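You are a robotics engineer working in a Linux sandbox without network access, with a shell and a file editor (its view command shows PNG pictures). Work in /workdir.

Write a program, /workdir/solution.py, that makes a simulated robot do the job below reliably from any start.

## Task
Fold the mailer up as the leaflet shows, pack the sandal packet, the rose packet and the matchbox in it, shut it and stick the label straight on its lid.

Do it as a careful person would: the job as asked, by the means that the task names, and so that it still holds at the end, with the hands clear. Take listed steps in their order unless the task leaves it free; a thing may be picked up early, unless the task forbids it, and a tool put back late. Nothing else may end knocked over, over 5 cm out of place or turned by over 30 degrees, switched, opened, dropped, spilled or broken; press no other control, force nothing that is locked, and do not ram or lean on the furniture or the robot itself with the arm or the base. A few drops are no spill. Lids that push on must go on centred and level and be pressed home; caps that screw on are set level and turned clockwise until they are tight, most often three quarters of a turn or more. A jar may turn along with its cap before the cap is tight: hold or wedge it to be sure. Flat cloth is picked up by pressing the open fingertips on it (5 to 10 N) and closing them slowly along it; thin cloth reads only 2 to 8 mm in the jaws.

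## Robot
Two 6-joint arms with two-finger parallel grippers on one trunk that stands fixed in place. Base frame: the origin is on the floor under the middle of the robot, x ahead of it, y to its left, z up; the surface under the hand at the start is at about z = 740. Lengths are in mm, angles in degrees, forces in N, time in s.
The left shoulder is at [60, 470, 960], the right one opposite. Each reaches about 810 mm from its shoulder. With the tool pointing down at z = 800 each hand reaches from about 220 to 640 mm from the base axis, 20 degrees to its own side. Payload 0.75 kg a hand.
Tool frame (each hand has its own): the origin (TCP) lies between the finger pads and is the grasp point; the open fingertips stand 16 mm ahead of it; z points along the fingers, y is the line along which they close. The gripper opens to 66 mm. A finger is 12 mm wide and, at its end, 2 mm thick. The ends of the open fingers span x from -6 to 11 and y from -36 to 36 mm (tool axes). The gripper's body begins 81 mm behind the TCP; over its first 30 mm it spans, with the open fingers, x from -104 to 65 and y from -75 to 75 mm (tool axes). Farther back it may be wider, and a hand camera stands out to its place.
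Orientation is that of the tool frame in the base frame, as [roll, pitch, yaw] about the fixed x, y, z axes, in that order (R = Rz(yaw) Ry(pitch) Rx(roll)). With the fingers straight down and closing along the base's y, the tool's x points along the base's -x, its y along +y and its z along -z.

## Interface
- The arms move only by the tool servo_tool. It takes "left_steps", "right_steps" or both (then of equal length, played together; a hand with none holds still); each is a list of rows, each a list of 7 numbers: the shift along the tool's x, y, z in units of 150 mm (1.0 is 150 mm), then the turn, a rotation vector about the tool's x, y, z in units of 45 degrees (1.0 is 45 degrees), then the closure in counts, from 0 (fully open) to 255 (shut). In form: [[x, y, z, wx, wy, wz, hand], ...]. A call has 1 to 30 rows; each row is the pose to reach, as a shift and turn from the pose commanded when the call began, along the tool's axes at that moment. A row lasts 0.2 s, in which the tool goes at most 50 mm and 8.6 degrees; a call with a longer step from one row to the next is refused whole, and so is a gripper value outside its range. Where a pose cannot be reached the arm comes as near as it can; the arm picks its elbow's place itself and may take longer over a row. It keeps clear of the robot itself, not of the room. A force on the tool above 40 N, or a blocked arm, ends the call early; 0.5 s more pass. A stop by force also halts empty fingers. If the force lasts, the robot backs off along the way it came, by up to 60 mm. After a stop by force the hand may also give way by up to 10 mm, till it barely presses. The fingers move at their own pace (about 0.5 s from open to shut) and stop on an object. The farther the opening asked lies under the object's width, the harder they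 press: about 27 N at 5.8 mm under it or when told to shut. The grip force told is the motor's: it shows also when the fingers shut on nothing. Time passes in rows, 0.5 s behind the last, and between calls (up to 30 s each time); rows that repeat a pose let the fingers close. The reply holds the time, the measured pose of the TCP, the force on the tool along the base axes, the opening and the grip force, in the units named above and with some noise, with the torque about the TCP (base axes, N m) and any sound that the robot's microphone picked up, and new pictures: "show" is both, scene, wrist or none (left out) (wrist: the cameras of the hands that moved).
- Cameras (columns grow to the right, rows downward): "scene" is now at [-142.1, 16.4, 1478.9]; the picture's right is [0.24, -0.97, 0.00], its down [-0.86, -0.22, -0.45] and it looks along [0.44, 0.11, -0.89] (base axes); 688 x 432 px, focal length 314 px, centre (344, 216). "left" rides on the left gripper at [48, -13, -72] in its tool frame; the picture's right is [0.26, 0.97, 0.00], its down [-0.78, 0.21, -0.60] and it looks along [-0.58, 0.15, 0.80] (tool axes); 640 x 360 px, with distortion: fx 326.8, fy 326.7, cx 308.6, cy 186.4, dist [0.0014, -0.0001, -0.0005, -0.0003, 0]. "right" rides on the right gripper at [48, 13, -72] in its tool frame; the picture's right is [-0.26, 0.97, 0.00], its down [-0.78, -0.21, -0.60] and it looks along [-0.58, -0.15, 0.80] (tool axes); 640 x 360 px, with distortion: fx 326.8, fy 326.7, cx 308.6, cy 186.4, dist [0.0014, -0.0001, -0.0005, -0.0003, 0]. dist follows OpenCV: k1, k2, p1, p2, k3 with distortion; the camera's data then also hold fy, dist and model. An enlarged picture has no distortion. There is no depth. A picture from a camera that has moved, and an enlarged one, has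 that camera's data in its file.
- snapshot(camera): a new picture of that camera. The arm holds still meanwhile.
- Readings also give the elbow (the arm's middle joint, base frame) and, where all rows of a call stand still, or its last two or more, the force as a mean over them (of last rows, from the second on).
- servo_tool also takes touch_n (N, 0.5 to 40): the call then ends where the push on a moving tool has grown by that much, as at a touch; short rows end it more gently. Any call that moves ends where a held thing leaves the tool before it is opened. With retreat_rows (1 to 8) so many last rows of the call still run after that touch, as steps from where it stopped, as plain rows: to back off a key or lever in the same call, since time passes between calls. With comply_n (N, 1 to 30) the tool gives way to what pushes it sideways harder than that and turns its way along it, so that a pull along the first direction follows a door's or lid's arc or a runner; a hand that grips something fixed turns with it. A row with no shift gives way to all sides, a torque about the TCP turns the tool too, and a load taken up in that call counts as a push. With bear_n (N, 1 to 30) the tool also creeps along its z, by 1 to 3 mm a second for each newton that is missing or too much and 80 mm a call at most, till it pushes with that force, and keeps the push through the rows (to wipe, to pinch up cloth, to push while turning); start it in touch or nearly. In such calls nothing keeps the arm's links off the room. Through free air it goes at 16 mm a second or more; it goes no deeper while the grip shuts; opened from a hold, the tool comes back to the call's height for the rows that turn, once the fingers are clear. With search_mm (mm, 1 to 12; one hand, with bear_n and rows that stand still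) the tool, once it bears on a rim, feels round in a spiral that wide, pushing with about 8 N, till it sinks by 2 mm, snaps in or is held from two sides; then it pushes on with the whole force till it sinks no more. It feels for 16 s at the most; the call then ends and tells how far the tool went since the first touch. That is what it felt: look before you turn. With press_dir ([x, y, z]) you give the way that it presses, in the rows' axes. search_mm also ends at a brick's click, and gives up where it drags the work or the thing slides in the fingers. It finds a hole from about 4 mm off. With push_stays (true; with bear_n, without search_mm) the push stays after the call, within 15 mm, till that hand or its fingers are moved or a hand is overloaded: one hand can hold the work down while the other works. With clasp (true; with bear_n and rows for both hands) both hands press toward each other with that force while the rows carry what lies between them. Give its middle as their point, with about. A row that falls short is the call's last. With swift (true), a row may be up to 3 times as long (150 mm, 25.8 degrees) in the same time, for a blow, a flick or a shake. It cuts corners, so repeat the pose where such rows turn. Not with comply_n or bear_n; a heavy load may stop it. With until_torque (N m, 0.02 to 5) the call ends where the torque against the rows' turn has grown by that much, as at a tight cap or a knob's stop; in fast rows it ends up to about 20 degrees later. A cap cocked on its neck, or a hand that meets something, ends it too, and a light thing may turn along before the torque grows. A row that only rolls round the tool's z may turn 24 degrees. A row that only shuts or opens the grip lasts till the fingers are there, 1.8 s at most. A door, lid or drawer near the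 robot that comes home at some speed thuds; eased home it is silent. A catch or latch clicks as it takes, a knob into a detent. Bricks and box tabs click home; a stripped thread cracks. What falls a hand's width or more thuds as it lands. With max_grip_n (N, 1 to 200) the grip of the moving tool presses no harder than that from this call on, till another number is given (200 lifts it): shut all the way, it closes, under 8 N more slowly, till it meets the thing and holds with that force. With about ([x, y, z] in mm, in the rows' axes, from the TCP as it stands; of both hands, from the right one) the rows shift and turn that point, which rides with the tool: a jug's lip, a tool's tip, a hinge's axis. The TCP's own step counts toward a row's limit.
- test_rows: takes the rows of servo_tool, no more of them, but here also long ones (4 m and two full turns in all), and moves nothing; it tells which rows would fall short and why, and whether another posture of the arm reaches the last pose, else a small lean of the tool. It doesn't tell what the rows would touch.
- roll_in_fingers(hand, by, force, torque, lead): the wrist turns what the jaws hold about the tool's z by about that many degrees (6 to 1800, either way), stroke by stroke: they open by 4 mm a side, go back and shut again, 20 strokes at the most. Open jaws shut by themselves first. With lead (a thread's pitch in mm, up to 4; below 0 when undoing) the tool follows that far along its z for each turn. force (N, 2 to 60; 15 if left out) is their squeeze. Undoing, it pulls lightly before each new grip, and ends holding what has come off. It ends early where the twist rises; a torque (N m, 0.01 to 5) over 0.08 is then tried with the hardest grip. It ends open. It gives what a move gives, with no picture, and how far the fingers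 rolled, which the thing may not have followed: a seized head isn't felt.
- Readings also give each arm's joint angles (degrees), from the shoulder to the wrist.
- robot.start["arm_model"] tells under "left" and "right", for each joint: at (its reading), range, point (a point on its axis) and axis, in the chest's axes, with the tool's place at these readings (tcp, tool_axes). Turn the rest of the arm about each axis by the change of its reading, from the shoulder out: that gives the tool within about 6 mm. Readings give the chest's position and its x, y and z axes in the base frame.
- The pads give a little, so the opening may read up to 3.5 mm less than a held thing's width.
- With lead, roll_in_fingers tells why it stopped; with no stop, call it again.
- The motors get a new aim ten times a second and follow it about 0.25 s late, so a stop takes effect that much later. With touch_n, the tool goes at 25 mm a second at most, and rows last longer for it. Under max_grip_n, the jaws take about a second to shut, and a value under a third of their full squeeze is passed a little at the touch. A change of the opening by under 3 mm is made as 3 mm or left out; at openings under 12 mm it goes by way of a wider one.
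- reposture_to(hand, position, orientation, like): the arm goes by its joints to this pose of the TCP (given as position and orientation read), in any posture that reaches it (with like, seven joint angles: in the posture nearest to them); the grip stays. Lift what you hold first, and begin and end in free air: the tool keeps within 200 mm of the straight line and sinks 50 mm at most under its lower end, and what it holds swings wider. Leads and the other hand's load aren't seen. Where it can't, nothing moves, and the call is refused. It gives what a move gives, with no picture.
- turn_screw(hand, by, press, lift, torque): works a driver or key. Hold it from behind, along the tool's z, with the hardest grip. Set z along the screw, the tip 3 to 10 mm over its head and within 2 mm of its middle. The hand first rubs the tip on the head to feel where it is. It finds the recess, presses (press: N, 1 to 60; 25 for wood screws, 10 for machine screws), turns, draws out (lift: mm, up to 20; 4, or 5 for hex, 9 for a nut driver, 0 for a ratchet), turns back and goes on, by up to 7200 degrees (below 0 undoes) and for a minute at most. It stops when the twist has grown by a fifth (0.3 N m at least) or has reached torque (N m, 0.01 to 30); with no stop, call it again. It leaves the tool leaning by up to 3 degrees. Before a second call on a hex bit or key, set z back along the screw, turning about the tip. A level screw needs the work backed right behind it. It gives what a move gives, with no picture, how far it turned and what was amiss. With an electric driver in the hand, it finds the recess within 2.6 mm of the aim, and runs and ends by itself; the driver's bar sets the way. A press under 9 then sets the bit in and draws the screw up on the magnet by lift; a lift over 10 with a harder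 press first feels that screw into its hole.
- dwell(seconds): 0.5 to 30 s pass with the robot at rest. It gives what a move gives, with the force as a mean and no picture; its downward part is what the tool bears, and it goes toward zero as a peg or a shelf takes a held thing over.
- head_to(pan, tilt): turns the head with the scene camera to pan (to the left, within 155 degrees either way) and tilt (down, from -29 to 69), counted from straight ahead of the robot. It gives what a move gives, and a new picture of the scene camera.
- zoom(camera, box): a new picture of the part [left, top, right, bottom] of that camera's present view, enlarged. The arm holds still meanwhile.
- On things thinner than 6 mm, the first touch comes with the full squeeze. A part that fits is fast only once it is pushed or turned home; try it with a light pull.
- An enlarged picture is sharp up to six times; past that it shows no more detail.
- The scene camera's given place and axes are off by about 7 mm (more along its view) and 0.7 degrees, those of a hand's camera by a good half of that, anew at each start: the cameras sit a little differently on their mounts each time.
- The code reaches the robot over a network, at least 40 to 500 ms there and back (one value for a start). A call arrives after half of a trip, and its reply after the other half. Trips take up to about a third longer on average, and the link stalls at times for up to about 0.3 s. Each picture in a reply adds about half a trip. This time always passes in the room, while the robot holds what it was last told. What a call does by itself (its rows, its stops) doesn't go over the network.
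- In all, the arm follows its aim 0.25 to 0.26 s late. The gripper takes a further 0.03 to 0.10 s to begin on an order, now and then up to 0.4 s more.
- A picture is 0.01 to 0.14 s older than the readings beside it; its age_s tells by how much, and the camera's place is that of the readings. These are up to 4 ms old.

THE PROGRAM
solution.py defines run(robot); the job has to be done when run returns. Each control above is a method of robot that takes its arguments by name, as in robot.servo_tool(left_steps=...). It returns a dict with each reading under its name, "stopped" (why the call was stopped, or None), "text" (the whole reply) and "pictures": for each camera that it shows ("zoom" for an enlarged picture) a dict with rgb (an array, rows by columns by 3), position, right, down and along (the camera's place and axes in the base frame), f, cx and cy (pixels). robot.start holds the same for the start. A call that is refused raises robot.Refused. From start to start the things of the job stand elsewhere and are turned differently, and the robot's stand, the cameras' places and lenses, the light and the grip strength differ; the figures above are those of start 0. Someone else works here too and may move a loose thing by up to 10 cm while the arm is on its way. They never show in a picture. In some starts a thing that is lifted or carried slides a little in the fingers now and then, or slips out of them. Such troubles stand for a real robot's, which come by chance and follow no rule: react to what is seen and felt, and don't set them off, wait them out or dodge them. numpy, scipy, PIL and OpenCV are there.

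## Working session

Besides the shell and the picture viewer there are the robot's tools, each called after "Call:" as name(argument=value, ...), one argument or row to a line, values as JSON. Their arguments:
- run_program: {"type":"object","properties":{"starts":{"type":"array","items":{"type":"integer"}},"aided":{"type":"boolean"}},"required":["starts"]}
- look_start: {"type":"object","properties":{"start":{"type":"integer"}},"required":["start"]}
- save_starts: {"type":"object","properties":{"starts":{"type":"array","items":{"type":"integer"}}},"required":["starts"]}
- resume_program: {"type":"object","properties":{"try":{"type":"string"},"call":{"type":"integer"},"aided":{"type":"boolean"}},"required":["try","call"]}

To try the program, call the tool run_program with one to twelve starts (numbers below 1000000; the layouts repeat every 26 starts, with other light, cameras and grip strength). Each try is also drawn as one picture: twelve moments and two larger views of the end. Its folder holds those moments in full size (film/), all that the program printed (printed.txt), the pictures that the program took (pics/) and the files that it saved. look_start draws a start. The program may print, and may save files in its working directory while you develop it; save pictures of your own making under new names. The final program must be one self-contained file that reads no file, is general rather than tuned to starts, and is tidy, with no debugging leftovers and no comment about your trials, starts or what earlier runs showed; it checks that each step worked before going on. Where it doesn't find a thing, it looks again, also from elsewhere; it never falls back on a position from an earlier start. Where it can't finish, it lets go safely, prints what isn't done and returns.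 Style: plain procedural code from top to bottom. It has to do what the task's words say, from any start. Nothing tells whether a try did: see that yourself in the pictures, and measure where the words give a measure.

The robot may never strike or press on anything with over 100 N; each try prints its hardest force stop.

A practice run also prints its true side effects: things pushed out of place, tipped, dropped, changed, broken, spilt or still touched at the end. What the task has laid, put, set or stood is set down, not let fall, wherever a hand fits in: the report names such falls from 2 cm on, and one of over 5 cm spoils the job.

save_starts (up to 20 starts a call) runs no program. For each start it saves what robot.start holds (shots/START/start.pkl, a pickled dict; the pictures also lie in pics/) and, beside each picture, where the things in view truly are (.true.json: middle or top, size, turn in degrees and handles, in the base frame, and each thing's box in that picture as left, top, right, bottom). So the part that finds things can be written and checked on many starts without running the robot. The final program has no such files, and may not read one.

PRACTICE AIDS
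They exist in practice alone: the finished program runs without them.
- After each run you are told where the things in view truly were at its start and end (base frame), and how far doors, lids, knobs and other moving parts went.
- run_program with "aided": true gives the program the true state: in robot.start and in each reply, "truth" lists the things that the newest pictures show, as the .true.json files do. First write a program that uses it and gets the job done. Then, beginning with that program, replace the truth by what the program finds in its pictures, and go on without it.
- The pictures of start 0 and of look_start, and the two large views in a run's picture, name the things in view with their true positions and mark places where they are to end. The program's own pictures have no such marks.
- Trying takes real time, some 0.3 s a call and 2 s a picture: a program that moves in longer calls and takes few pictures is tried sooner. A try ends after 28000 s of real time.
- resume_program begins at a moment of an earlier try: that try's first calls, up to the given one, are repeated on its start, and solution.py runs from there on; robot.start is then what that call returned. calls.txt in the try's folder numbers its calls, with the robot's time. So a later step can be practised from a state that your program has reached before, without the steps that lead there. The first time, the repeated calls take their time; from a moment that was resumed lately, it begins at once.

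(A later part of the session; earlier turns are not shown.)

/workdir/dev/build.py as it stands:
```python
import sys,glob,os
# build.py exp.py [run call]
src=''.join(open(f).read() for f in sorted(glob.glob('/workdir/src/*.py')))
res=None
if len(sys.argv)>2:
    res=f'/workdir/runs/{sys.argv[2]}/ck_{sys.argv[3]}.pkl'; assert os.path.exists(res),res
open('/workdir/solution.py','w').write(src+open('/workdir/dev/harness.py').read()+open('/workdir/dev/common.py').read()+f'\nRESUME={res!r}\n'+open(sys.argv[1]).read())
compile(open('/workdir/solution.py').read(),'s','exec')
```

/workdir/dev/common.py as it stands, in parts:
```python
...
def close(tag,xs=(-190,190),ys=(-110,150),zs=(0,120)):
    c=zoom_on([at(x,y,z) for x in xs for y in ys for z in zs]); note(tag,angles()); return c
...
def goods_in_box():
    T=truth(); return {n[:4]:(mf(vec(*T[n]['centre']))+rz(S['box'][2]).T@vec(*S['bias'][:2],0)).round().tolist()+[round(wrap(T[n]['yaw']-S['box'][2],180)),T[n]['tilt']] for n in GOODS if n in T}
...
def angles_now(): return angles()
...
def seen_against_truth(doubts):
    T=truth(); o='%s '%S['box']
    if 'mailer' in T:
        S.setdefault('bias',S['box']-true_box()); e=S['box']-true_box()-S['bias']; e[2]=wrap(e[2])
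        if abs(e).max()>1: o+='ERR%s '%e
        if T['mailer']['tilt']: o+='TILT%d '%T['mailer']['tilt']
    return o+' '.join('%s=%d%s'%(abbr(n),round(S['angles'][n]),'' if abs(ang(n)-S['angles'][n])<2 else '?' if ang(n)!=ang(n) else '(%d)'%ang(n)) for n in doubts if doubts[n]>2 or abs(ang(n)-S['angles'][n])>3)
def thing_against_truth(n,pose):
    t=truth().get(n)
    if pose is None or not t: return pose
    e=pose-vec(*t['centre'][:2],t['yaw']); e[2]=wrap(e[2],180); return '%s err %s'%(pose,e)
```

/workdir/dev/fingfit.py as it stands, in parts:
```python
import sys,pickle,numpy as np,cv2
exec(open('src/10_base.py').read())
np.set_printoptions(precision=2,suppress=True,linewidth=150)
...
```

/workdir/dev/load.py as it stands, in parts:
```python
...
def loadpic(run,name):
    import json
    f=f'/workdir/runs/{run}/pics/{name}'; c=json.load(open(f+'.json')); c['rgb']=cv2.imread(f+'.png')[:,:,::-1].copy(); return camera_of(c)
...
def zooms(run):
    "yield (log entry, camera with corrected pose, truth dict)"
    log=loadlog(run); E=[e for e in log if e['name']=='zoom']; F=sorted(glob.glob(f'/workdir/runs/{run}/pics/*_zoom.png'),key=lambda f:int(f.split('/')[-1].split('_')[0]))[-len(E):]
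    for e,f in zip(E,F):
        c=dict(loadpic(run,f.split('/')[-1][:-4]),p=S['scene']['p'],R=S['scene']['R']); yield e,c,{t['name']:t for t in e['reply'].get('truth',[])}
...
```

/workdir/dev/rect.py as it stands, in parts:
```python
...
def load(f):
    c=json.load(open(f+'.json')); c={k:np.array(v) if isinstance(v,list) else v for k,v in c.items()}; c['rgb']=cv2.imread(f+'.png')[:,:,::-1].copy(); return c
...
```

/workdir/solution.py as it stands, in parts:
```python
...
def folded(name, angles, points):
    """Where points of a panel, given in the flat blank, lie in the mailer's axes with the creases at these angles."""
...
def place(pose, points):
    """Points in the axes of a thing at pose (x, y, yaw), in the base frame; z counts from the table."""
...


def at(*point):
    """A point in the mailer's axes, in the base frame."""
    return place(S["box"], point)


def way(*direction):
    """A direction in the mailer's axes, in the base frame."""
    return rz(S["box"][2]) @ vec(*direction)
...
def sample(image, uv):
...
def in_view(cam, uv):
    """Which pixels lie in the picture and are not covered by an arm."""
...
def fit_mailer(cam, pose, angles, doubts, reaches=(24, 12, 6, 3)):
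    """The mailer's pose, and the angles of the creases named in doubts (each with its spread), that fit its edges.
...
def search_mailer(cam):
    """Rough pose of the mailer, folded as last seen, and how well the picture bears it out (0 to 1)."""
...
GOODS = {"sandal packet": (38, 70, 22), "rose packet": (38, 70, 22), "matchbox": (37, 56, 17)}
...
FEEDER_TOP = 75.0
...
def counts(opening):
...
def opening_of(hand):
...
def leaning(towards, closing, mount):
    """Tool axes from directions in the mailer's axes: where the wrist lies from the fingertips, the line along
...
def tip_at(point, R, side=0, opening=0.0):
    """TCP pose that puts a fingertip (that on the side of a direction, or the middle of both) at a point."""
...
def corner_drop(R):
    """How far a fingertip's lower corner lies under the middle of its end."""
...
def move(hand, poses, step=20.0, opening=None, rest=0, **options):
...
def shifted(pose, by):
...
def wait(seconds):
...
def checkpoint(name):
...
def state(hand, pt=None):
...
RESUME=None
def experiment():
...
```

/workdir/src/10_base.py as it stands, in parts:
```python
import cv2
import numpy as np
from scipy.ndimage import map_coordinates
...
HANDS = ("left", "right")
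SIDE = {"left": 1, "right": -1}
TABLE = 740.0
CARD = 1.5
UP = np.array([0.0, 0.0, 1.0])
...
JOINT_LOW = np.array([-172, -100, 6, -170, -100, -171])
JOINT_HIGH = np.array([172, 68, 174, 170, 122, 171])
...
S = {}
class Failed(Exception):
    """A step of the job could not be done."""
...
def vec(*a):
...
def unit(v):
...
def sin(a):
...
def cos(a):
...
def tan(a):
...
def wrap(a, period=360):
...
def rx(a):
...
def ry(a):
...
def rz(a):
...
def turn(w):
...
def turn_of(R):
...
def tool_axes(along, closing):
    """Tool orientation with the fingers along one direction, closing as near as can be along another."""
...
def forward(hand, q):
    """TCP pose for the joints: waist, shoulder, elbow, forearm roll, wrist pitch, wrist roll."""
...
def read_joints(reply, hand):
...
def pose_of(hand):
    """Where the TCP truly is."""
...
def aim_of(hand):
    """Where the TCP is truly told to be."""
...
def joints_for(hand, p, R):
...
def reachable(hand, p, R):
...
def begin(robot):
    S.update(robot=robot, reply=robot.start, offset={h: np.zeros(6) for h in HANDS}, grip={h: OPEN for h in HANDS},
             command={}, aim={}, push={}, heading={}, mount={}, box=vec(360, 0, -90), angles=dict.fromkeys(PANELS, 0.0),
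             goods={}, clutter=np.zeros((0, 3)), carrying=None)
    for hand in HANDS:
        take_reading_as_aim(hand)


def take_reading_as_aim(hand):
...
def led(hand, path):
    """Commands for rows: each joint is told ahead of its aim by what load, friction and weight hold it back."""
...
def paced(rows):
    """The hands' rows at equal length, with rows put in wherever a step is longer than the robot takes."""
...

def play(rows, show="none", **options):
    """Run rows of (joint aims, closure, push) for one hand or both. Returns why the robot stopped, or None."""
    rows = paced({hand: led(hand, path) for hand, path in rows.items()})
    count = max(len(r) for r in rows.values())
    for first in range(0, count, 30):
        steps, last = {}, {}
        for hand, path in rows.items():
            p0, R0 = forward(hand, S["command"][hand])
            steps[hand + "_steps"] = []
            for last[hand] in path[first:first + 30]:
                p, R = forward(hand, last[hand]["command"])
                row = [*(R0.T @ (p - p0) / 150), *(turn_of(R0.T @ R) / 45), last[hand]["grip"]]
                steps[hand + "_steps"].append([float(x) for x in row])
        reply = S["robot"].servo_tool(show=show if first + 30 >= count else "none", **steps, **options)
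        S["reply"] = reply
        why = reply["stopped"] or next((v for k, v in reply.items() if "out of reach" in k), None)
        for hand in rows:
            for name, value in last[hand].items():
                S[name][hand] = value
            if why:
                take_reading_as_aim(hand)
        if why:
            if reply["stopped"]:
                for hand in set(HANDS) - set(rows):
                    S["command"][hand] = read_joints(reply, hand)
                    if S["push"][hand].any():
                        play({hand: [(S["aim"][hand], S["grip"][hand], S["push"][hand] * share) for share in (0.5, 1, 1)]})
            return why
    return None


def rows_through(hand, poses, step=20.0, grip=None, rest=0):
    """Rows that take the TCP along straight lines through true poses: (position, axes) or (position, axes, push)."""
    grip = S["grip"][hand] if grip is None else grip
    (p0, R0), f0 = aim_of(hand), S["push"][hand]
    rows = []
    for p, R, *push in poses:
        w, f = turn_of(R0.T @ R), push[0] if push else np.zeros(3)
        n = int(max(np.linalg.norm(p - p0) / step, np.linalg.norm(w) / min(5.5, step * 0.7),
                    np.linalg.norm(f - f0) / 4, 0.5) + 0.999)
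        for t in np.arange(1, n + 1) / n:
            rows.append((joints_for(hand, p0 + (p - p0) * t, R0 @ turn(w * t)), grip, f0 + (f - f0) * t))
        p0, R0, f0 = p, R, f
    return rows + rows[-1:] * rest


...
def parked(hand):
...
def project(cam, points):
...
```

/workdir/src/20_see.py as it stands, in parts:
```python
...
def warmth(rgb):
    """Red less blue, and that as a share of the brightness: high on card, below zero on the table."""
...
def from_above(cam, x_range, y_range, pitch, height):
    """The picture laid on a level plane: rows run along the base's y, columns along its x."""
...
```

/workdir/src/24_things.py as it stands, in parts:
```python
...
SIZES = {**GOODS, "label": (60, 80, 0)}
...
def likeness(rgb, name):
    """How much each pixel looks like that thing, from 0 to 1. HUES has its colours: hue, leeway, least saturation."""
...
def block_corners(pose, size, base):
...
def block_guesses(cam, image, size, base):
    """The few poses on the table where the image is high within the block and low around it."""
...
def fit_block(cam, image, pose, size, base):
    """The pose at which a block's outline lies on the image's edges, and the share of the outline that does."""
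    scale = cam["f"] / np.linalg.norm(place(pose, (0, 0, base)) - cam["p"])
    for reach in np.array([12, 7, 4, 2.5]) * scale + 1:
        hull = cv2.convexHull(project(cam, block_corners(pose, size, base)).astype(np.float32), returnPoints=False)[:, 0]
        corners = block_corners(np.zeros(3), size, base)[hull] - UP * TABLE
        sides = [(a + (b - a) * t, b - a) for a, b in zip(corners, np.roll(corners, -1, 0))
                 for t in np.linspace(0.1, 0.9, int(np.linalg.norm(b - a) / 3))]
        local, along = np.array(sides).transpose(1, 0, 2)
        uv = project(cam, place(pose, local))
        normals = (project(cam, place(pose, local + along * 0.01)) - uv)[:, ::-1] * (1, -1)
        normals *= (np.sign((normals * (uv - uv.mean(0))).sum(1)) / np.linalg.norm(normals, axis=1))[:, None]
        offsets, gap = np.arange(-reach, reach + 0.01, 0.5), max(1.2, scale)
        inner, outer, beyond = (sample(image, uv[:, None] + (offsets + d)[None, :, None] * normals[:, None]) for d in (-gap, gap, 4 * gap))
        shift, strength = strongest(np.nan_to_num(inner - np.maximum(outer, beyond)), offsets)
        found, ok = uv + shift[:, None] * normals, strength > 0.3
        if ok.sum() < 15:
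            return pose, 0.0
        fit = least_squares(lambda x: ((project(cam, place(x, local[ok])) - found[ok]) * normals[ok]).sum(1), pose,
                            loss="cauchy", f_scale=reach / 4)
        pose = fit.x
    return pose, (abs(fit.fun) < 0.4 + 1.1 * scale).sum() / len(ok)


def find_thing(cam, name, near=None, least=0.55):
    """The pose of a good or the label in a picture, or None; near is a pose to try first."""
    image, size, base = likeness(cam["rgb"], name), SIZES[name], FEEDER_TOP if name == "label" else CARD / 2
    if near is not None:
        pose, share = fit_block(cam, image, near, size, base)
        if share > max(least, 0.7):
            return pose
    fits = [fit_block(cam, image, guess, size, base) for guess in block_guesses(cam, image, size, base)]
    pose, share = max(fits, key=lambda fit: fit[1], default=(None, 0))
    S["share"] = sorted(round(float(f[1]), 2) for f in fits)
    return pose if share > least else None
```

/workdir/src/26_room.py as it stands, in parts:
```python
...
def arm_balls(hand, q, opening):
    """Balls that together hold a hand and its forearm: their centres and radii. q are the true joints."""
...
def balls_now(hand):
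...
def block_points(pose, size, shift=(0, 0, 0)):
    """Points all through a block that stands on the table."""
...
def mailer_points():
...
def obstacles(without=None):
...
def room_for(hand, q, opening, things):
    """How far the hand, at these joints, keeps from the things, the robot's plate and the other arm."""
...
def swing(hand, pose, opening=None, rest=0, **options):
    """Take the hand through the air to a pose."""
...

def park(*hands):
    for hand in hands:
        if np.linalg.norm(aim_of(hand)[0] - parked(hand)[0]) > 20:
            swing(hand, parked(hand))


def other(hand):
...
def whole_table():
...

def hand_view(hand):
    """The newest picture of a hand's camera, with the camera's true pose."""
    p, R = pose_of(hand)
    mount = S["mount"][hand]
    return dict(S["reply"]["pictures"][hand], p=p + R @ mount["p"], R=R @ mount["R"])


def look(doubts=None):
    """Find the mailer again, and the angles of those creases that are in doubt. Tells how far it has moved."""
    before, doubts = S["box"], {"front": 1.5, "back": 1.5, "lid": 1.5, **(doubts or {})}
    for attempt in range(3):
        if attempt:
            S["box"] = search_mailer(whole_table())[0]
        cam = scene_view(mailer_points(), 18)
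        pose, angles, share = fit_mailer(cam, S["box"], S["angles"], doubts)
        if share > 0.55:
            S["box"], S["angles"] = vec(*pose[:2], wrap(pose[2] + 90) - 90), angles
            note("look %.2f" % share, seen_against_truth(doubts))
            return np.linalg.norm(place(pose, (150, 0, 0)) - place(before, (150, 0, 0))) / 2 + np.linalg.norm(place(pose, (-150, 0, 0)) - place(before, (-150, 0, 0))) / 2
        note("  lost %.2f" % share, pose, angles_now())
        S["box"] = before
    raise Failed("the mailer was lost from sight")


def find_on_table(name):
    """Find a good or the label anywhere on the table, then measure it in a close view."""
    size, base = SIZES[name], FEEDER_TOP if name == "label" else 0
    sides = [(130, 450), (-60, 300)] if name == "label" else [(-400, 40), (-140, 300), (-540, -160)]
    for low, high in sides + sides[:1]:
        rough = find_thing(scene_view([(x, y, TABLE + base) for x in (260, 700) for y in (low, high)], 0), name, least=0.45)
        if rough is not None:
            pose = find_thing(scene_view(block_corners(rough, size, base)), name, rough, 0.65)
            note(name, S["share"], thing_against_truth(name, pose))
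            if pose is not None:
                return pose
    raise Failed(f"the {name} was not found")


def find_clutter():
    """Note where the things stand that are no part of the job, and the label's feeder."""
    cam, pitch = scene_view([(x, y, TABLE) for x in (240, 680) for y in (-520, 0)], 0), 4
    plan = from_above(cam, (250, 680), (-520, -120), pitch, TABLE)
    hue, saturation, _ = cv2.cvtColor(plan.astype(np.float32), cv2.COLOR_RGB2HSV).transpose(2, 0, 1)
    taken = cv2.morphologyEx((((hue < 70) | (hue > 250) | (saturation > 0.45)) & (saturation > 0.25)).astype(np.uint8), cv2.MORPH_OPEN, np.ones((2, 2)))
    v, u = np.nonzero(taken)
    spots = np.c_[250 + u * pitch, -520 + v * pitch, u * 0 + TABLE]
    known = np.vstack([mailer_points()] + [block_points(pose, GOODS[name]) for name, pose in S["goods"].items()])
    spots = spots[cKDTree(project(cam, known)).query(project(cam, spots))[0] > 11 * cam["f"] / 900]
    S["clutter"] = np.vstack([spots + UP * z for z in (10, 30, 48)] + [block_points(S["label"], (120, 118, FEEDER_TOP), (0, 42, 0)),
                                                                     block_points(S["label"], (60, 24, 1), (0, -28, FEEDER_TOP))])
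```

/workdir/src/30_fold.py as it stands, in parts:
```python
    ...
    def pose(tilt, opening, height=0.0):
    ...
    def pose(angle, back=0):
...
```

View /workdir/view/a.png

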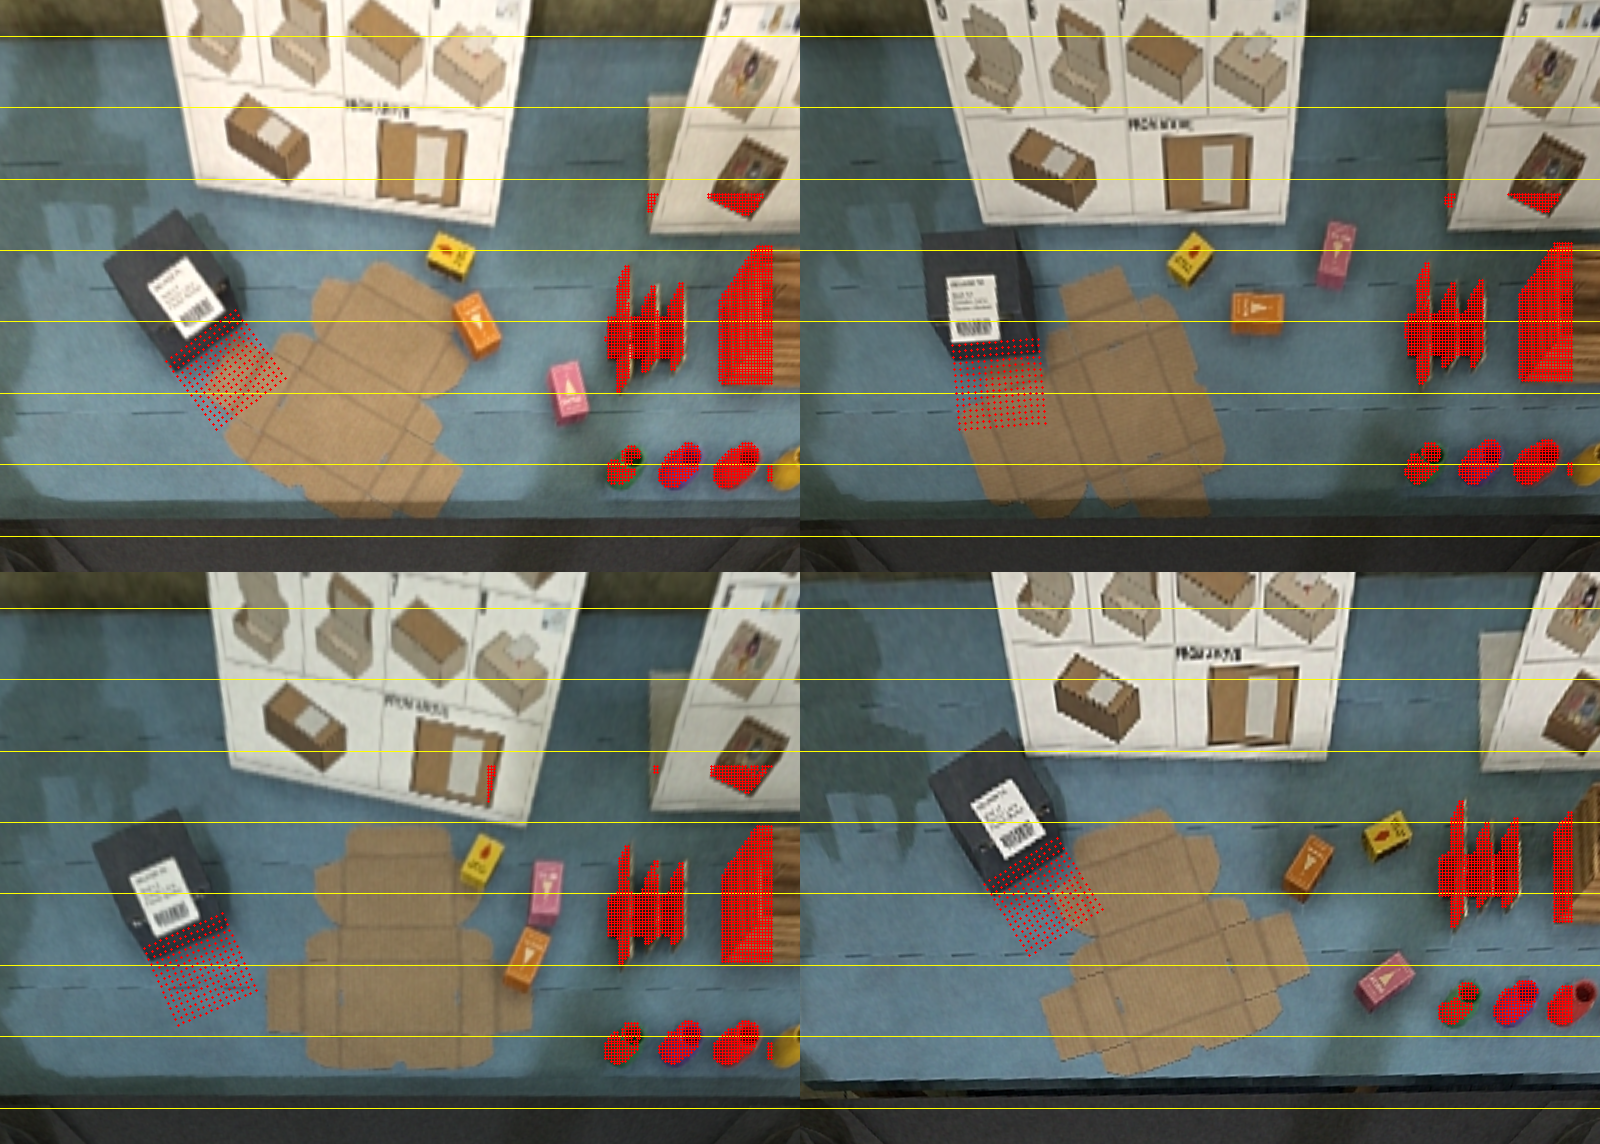

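```bash
cd /workdir && cp -r src dev/bak/src_066 && python3 - <<'E'
import re
s=open('src/26_room.py').read()
i=s.index('def find_clutter')
s=s[:i]+'''def find_clutter():
    """Note where the things stand that are no part of the job: whatever is not the table's colour, and the feeder."""
    cam, pitch = scene_view([(x, y, TABLE) for x in (250, 720) for y in (-500, 320)], 0), 5
    plan = from_above(cam, (250, 720), (-500, 320), pitch, TABLE)
    vivid = cv2.cvtColor(plan.astype(np.float32), cv2.COLOR_RGB2HSV)[..., 1] > 0.55
    v, u = np.nonzero(cv2.morphologyEx(((warmth(plan)[1] > -0.03) | vivid).astype(np.uint8), cv2.MORPH_OPEN, np.ones((3, 3))))
    spots = np.c_[250 + u * pitch, -500 + v * pitch, u * 0 + TABLE]
    feeder = np.vstack([block_points(S["label"], (120, 118, FEEDER_TOP), (0, 42, 0)),
                        block_points(S["label"], (60, 24, 1), (0, -28, FEEDER_TOP))])
    known = np.vstack([mailer_points(), feeder] + [block_points(pose, GOODS[name]) for name, pose in S["goods"].items()])
    spots = spots[cKDTree(project(cam, known)).query(project(cam, spots))[0] > 12 * cam["f"] / 900]
    S["clutter"] = np.vstack([spots + UP * z for z in (8, 28, 46)] + [feeder])
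'''
s=s.replace('''            if pose is not None:
                return pose
    raise Failed(f"the {name} was not found")''','''            if pose is not None:
                return vec(*pose[:2], wrap(pose[2] + 90, 180) - 90)
    raise Failed(f"the {name} was not found")''')
s=s.replace('name, rough, 0.65)','name, rough, 0.6)')
open('src/26_room.py','w').write(s)
E
cat > /tmp/t5.py <<'E'
exec(open('/workdir/dev/load.py').read())
ims=[]
for st in (1,6,16,20):
    Z=list(zooms(f'066_start{st}'))
    c=dict(loadpic(f'066_start{st}','002_scene'),p=S['scene']['p'],R=S['scene']['R'])
    S['label'][2]-=180
    scene_view=lambda *a: c
    find_clutter()
    im=from_above(c,(150,800),(-560,560),1.6,TABLE).copy()
    cl=S['clutter']; cl=cl[cl[:,2]<755]
    for p in cl: cv2.circle(im,(int((p[0]-150)/1.6),int((p[1]+560)/1.6)),1,(255,0,0),-1)
    ims.append(im.transpose(1,0,2)[::-1,::-1])
cv2.imwrite('/workdir/view/a.png',np.vstack([np.hstack(ims[:2]),np.hstack(ims[2:])])[:,:,::-1])
E
python3 /tmp/t5.py
```

```text
(no output)
```

View /workdir/view/a.png

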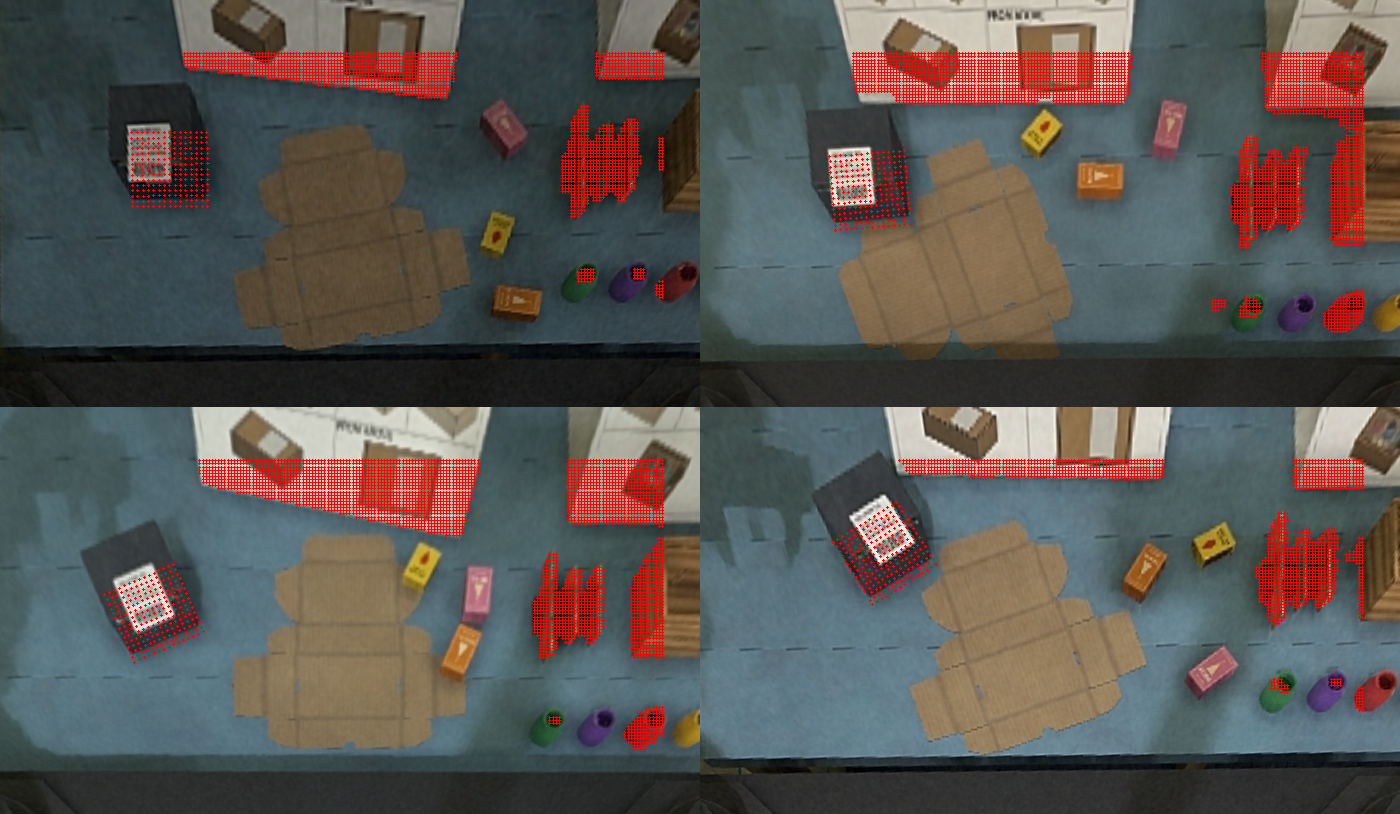

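```bash
cd /workdir && python3 - <<'E'
s=open('src/26_room.py').read()
s=s.replace('''    vivid = cv2.cvtColor(plan.astype(np.float32), cv2.COLOR_RGB2HSV)[..., 1] > 0.55
''','''    hue, saturation, _ = cv2.cvtColor(plan.astype(np.float32), cv2.COLOR_RGB2HSV).transpose(2, 0, 1)
    vivid = (abs(hue - 195) > 38) & (saturation > 0.33)
''').replace("warmth(plan)[1] > -0.03","warmth(plan)[1] > -0.015")
open('src/26_room.py','w').write(s)
E
python3 /tmp/t5.py
```

```text
(no output)
```

View /workdir/view/a.png

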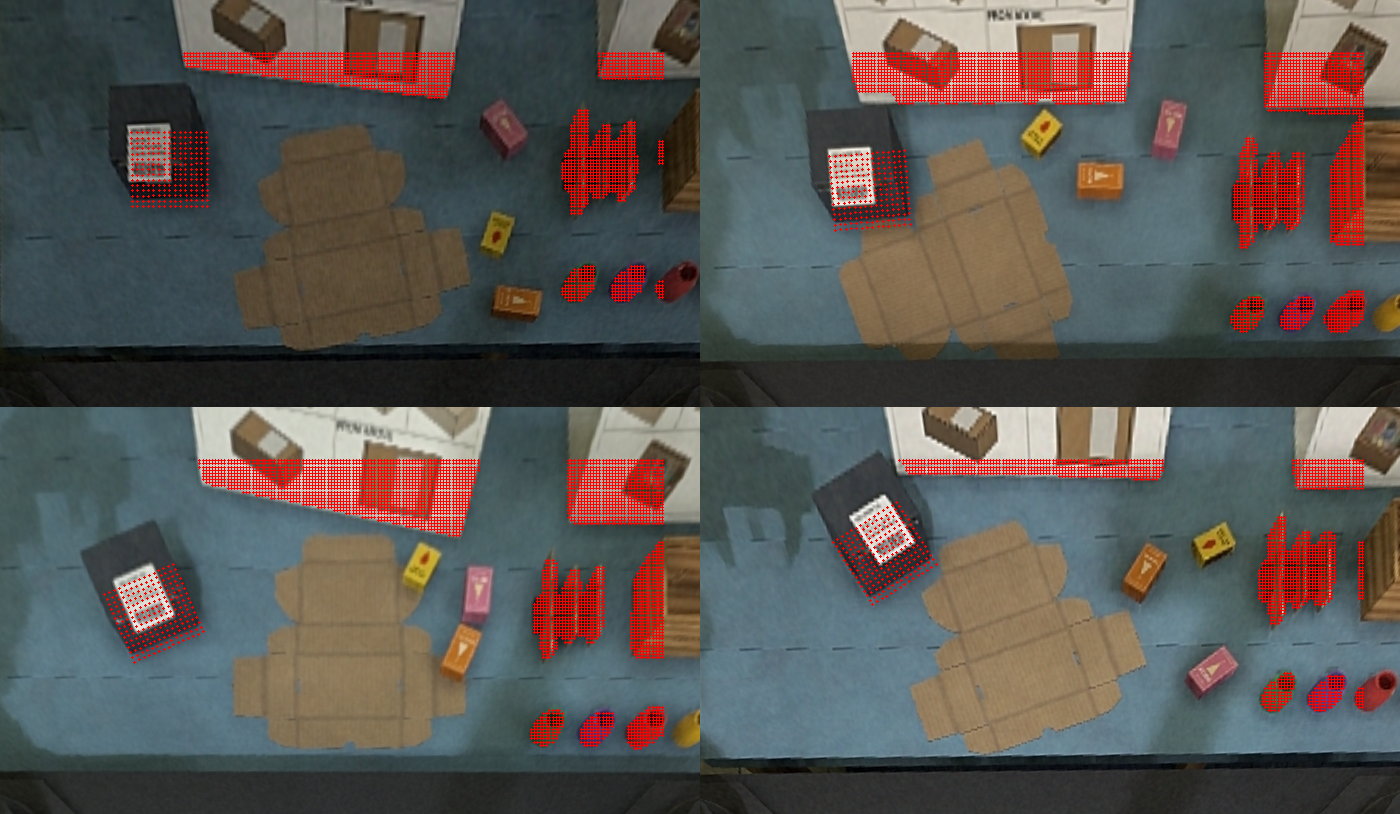

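```bash
cd /workdir && python3 - <<'E'
s=open('src/10_base.py').read()
old=s[s.index('def play('):s.index('def rows_through')]
new='''def play(rows, show="none", **options):
    """Run rows of (joint aims, closure, push) for one hand or both. Returns why the robot stopped, or None.
    Card that leaves the fingers is no reason to stop."""
    rows = paced({hand: led(hand, path) for hand, path in rows.items()})
    while any(rows.values()):
        steps, count = {}, min(30, *map(len, rows.values()))
        for hand, path in rows.items():
            p0, R0 = forward(hand, S["command"][hand])
            steps[hand + "_steps"] = []
            for row in path[:count]:
                p, R = forward(hand, row["command"])
                steps[hand + "_steps"].append([float(x) for x in (*(R0.T @ (p - p0) / 150), *(turn_of(R0.T @ R) / 45), row["grip"])])
        reply = S["reply"] = S["robot"].servo_tool(show=show if count == len(path) else "none", **steps, **options)
        S["clicks"] += "click" in reply.get("heard", "")
        why = reply["stopped"] or next((v for k, v in reply.items() if "out of reach" in k), None)
        in_row = re.search(r"in row (\\d+)", reply["stopped"] or "")
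        count = min(count, int(in_row[1])) if in_row else count
        for hand, path in rows.items():
            for name, value in path[count - 1].items():
                S[name][hand] = value
        rows = {hand: path[count:] for hand, path in rows.items()}
        if why:
            for hand in HANDS if reply["stopped"] else rows:
                S["command"][hand] = read_joints(reply, hand)
            for hand in set(HANDS) - set(rows):
                if reply["stopped"] and S["push"][hand].any():
                    play({hand: [(S["aim"][hand], S["grip"][hand], S["push"][hand] * share) for share in (0.5, 1, 1)]})
            if S["carrying"] or "left the tool" not in why:
                for hand in rows:
                    take_reading_as_aim(hand)
                return why
            rows = paced(rows)
    return None


'''
s=s.replace(old,new).replace('import cv2\n','import re\n\nimport cv2\n',1).replace('clutter=np.zeros((0, 3)), carrying=None)','clutter=np.zeros((0, 3)), carrying=None, clicks=0)')
open('src/10_base.py','w').write(s)

s=open('src/24_things.py').read()
s=s.replace('''        local, along = np.array(sides).transpose(1, 0, 2)
        uv = project(cam, place(pose, local))
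''','''        local, along = np.array(sides).transpose(1, 0, 2)
        uv = project(cam, place(pose, local))
        seen = in_view(cam, uv)
''').replace('''uv + shift[:, None] * normals, strength > 0.3
''','''uv + shift[:, None] * normals, (strength > 0.3) & seen
''').replace('''.sum() / len(ok)

''','''.sum() / max(seen.sum(), len(seen) / 2)

''')
s=s.replace('''def find_thing(cam, name, near=None, least=0.55):
    """The pose of a good or the label in a picture, or None; near is a pose to try first."""
    image, size, base = likeness(cam["rgb"], name), SIZES[name], FEEDER_TOP if name == "label" else CARD / 2
    if near is not None:
        pose, share = fit_block(cam, image, near, size, base)
        if share > max(least, 0.7):
            return pose
    fits = [fit_block(cam, image, guess, size, base) for guess in block_guesses(cam, image, size, base)]
''','''def find_thing(cam, name, base, near=None, least=0.55):
    """The pose of a good or the label that lies at that height, near a pose or anywhere in the picture; or None."""
    image, size = likeness(cam["rgb"], name), SIZES[name]
    fits = [fit_block(cam, image, guess, size, base) for guess in (block_guesses(cam, image, size, base) if near is None else [near])]
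''')
open('src/24_things.py','w').write(s)

s=open('src/26_room.py').read()
old=s[s.index('def hand_view'):s.index('def find_clutter')]
new='''def hand_view(hand):
    """The newest picture of a hand's camera, with the camera's true pose."""
    p, R = pose_of(hand)
    centres, radii = arm_balls(hand, read_joints(S["reply"], hand) + S["offset"][hand], opening_of(hand))
    fingers, mount = (centres - p) @ R[:, 2] > -40, S["mount"][hand]
    return dict(S["reply"]["pictures"][hand], p=p + R @ mount["p"], R=R @ mount["R"], arms=[(centres[fingers], radii[fingers])])


def look(doubts=None, **expected):
    """With the hands out of the way, find the mailer again, and the angles of those creases that are in doubt.
    doubts gives each one's likely angle and by how much that may be off."""
    park(*HANDS)
    doubts = {**{name: (S["angles"][name], 1.5) for name in ("front", "back", "lid")}, **(doubts or {})}
    before, spreads = S["box"], {name: spread for name, (_, spread) in doubts.items()}
    guesses = [{**S["angles"], **{name: angle for name, (angle, _) in doubts.items()}}, S["angles"]]
    for attempt in range(3):
        if attempt:
            S["angles"] = guesses[attempt - 1]
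            S["box"] = search_mailer(whole_table())[0]
        S["angles"] = guesses[0]
        cam, fits = scene_view(mailer_points(), 18), []
        for angles in guesses:
            fits.append(fit_mailer(cam, S["box"], angles, spreads))
            if fits[-1][2] > 0.85:
                break
        pose, angles, share = max(fits, key=lambda fit: fit[2])
        if share > 0.55:
            S["box"], S["angles"] = vec(*pose[:2], wrap(pose[2] + 90) - 90), angles
            note("look", [round(float(f[2]), 2) for f in fits], seen_against_truth(spreads))
            return
        note("  lost %.2f" % share, pose, angles_now())
        S["box"] = before
    raise Failed("the mailer was lost from sight")


def find_on_table(name, near=None):
    """Measure a good or the label in a close view; look for it all over the table if it is not near that pose."""
    base = FEEDER_TOP if name == "label" else CARD / 2
    sides = [(130, 450), (-60, 300)] if name == "label" else [(-400, 40), (-140, 300), (-540, -160)]
    for side in [None] + sides + sides[:1]:
        if side:
            near = find_thing(scene_view([(x, y, TABLE + base) for x in (260, 700) for y in side], 0), name, base, least=0.45)
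        if near is not None:
            pose = find_thing(scene_view(block_corners(near, SIZES[name], base)), name, base, near, 0.6)
            note(name, S["share"], thing_against_truth(name, pose))
            if pose is not None:
                return vec(*pose[:2], wrap(pose[2] + 90, 180) - 90)
    raise Failed(f"the {name} was not found")


'''
s=s.replace(old,new.replace('doubts=None, **expected','doubts=None'))
s=s.replace('''def park(*hands):
    for hand in hands:
        if np.linalg.norm(aim_of(hand)[0] - parked(hand)[0]) > 20:
            swing(hand, parked(hand))
''','''def park(*hands):
    for hand in sorted(hands, key=lambda hand: -aim_of(hand)[0][2]):
        if np.linalg.norm(aim_of(hand)[0] - parked(hand)[0]) > 20:
            swing(hand, parked(hand))
''')
open('src/26_room.py','w').write(s)
E
cat > src/30_fold.py <<'E'


# ---------------------------------------------------------------- folding the tray

def press(hand, x, y, R, opening, force, height=CARD):
    """Set the fingertips on the flat card and press it to the table."""
    pose = tip_at(at(x, y, height + corner_drop(R) + abs(R[2, 1]) * (opening / 2 + 1)), R)
    swing(hand, shifted(pose, UP * 85), opening, max_grip_n=200)
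    move(hand, [shifted(pose, UP * 10)], rest=2)
    move(hand, [pose, (*pose, -UP * force)], step=4, rest=1)


def press_floor(hand, x, y, towards, opening, force):
    press(hand, x, y, leaning(towards, np.cross(towards, UP), UP - vec(*towards) * (1, 1, 0)), opening, force)


def let_go(hand):
    pose = aim_of(hand)
    move(hand, [pose, shifted(pose, UP * 8)], step=4)
    move(hand, [shifted(pose, UP * 85)])


def pry(hand, edge, out, length, mount, start, top, force):
    """Bend a flap up with one hand: one fingertip presses the card down just inside the crease, the other pinches
    the flap's edge towards it, and the hand tilts about the first."""
    out = vec(*out)
    pivot = at(*edge, CARD) - way(*out) * (length + 3.5)
    upright, axis, down = leaning(UP, out, mount), np.cross(way(*out), UP), -UP * 13
    width = length * cos(start) + 3.5

    def pose(tilt, opening, height=0.0):
        return tip_at(pivot + UP * height, turn(axis * tilt) @ upright, -way(*out), opening)

    wide = width + 5
    swing(hand, pose(0, wide, 70), wide, max_grip_n=200)
    move(hand, [pose(-1.5, wide, 10)], rest=2)
    move(hand, [pose(-1.5, wide), (*pose(-1.5, wide), down)], step=4, rest=1)
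    note(state(hand))
    move(hand, [(*pose(-1.5, width), down)], opening=width - 8, rest=6, max_grip_n=force)
    pinched = opening_of(hand)
    move(hand, [(*pose(tilt, pinched), down) for tilt in np.linspace(3, top, 5)], step=4)
    note("pry", width, pinched, opening_of(hand), S["reply"][hand + "_grasp_force"]); peek(hand)
    wait(3)
    move(hand, [pose(top, pinched, 1)], step=8, opening=pinched + 1, max_grip_n=200)
    move(hand, [pose(top, pinched + 5, 3)], opening=pinched + 5, rest=1)
    move(hand, [pose(top * 0.6, pinched + 5, 6), pose(0, pinched + 5, 16), pose(0, pinched + 5, 70)], step=12)


def pry_front_wall():
    start = max(0, S["angles"]["front"])
    pry("left", (-35, -99), (0, -1, 0), 48, (1, 0, 0), start, *((20, 7) if start < 4 else (28, 9)))
    look({"front": (start + 8, 10)})


def front_wall_grasp(floor, wall, lean=31):
    """The left hand's pose for holding the front wall, with the floor rolled up about the back crease by an angle
    and the wall pointing at another angle, counted from the lid's way upward."""
    crease = vec(-35, 51 - 102 * cos(floor), 102 * sin(floor) + CARD / 2)
    along = vec(0, cos(wall), sin(wall))
    R = leaning(along - vec(tan(lean), 0, 0), (0, sin(wall), -cos(wall)), (-1, 0, 0))
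    return tip_at(at(*(crease + along * 24)), R)


def raise_front_wall():
    """With the floor held down, lift the front wall's edge on a finger pad till it stands, and take hold of it."""
    R, inward = leaning((-0.6, -0.05, 1), (0, 1, 0), (-1, 0, 0)), way(0, 1, 0)

    def pose(angle, back=0):
        return tip_at(at(-33, -51.75 - 48 * cos(angle) - back, max(48 * sin(angle) - 12, 1 + corner_drop(R))), R, -inward, 66)

    start = S["angles"]["front"]
    swing("left", shifted(pose(start, 7), UP * 70), 66, max_grip_n=200)
    move("left", [shifted(pose(start, 7), UP * 10), pose(start, 7)], step=10, rest=1)
    move("left", [pose(start)] + [(*pose(a), inward * 2.5) for a in np.linspace(start, 85, 13)], step=5, rest=1)
    peek("left")
    p, R = front_wall_grasp(0, 95)
    play({"left": [(joints_for("left", p + inward * o / 2, R), counts(o), np.zeros(3))
                   for o in (66, 60, 50, 40, 30, 20, 10, 0, 0, 0)]})
    peek("left")


def crease_back_wall():
    """With the lid held flat, roll the floor over it by the front wall, and back again."""
    def pose(floor, push):
        return (*front_wall_grasp(floor, 95 - floor / 4, 31 + floor / 14),
                way(0, cos(floor), -sin(floor)) * push + way(0, sin(floor), cos(floor)) * push * min(1, floor / 80))

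    press("right", 62, 178, leaning((0.6, 0.05, 1), (1, 0, 0), (0, 1, 0)), 0, 14)
    move("left", [pose(floor, 2) for floor in np.linspace(7, 123, 18)], step=10, rest=1)
    peek("left")
    wait(8)
    move("left", [pose(floor, 0) for floor in np.linspace(115, 72, 5)], step=10, rest=1)
    let_go("right")
    park("right")
    move("left", [pose(floor, 0) for floor in np.linspace(65, 0, 8)], step=10, rest=1)
    S["angles"].update(front=85, back=62)


def crease_front_wall():
    """With the floor held down, push the front wall well past upright with the nearer finger."""
    R, inward = leaning((-0.6, 0, 1), (0, 1, 0), (-1, 0, 0)), way(0, 1, 0)

    def pose(angle, push=0):
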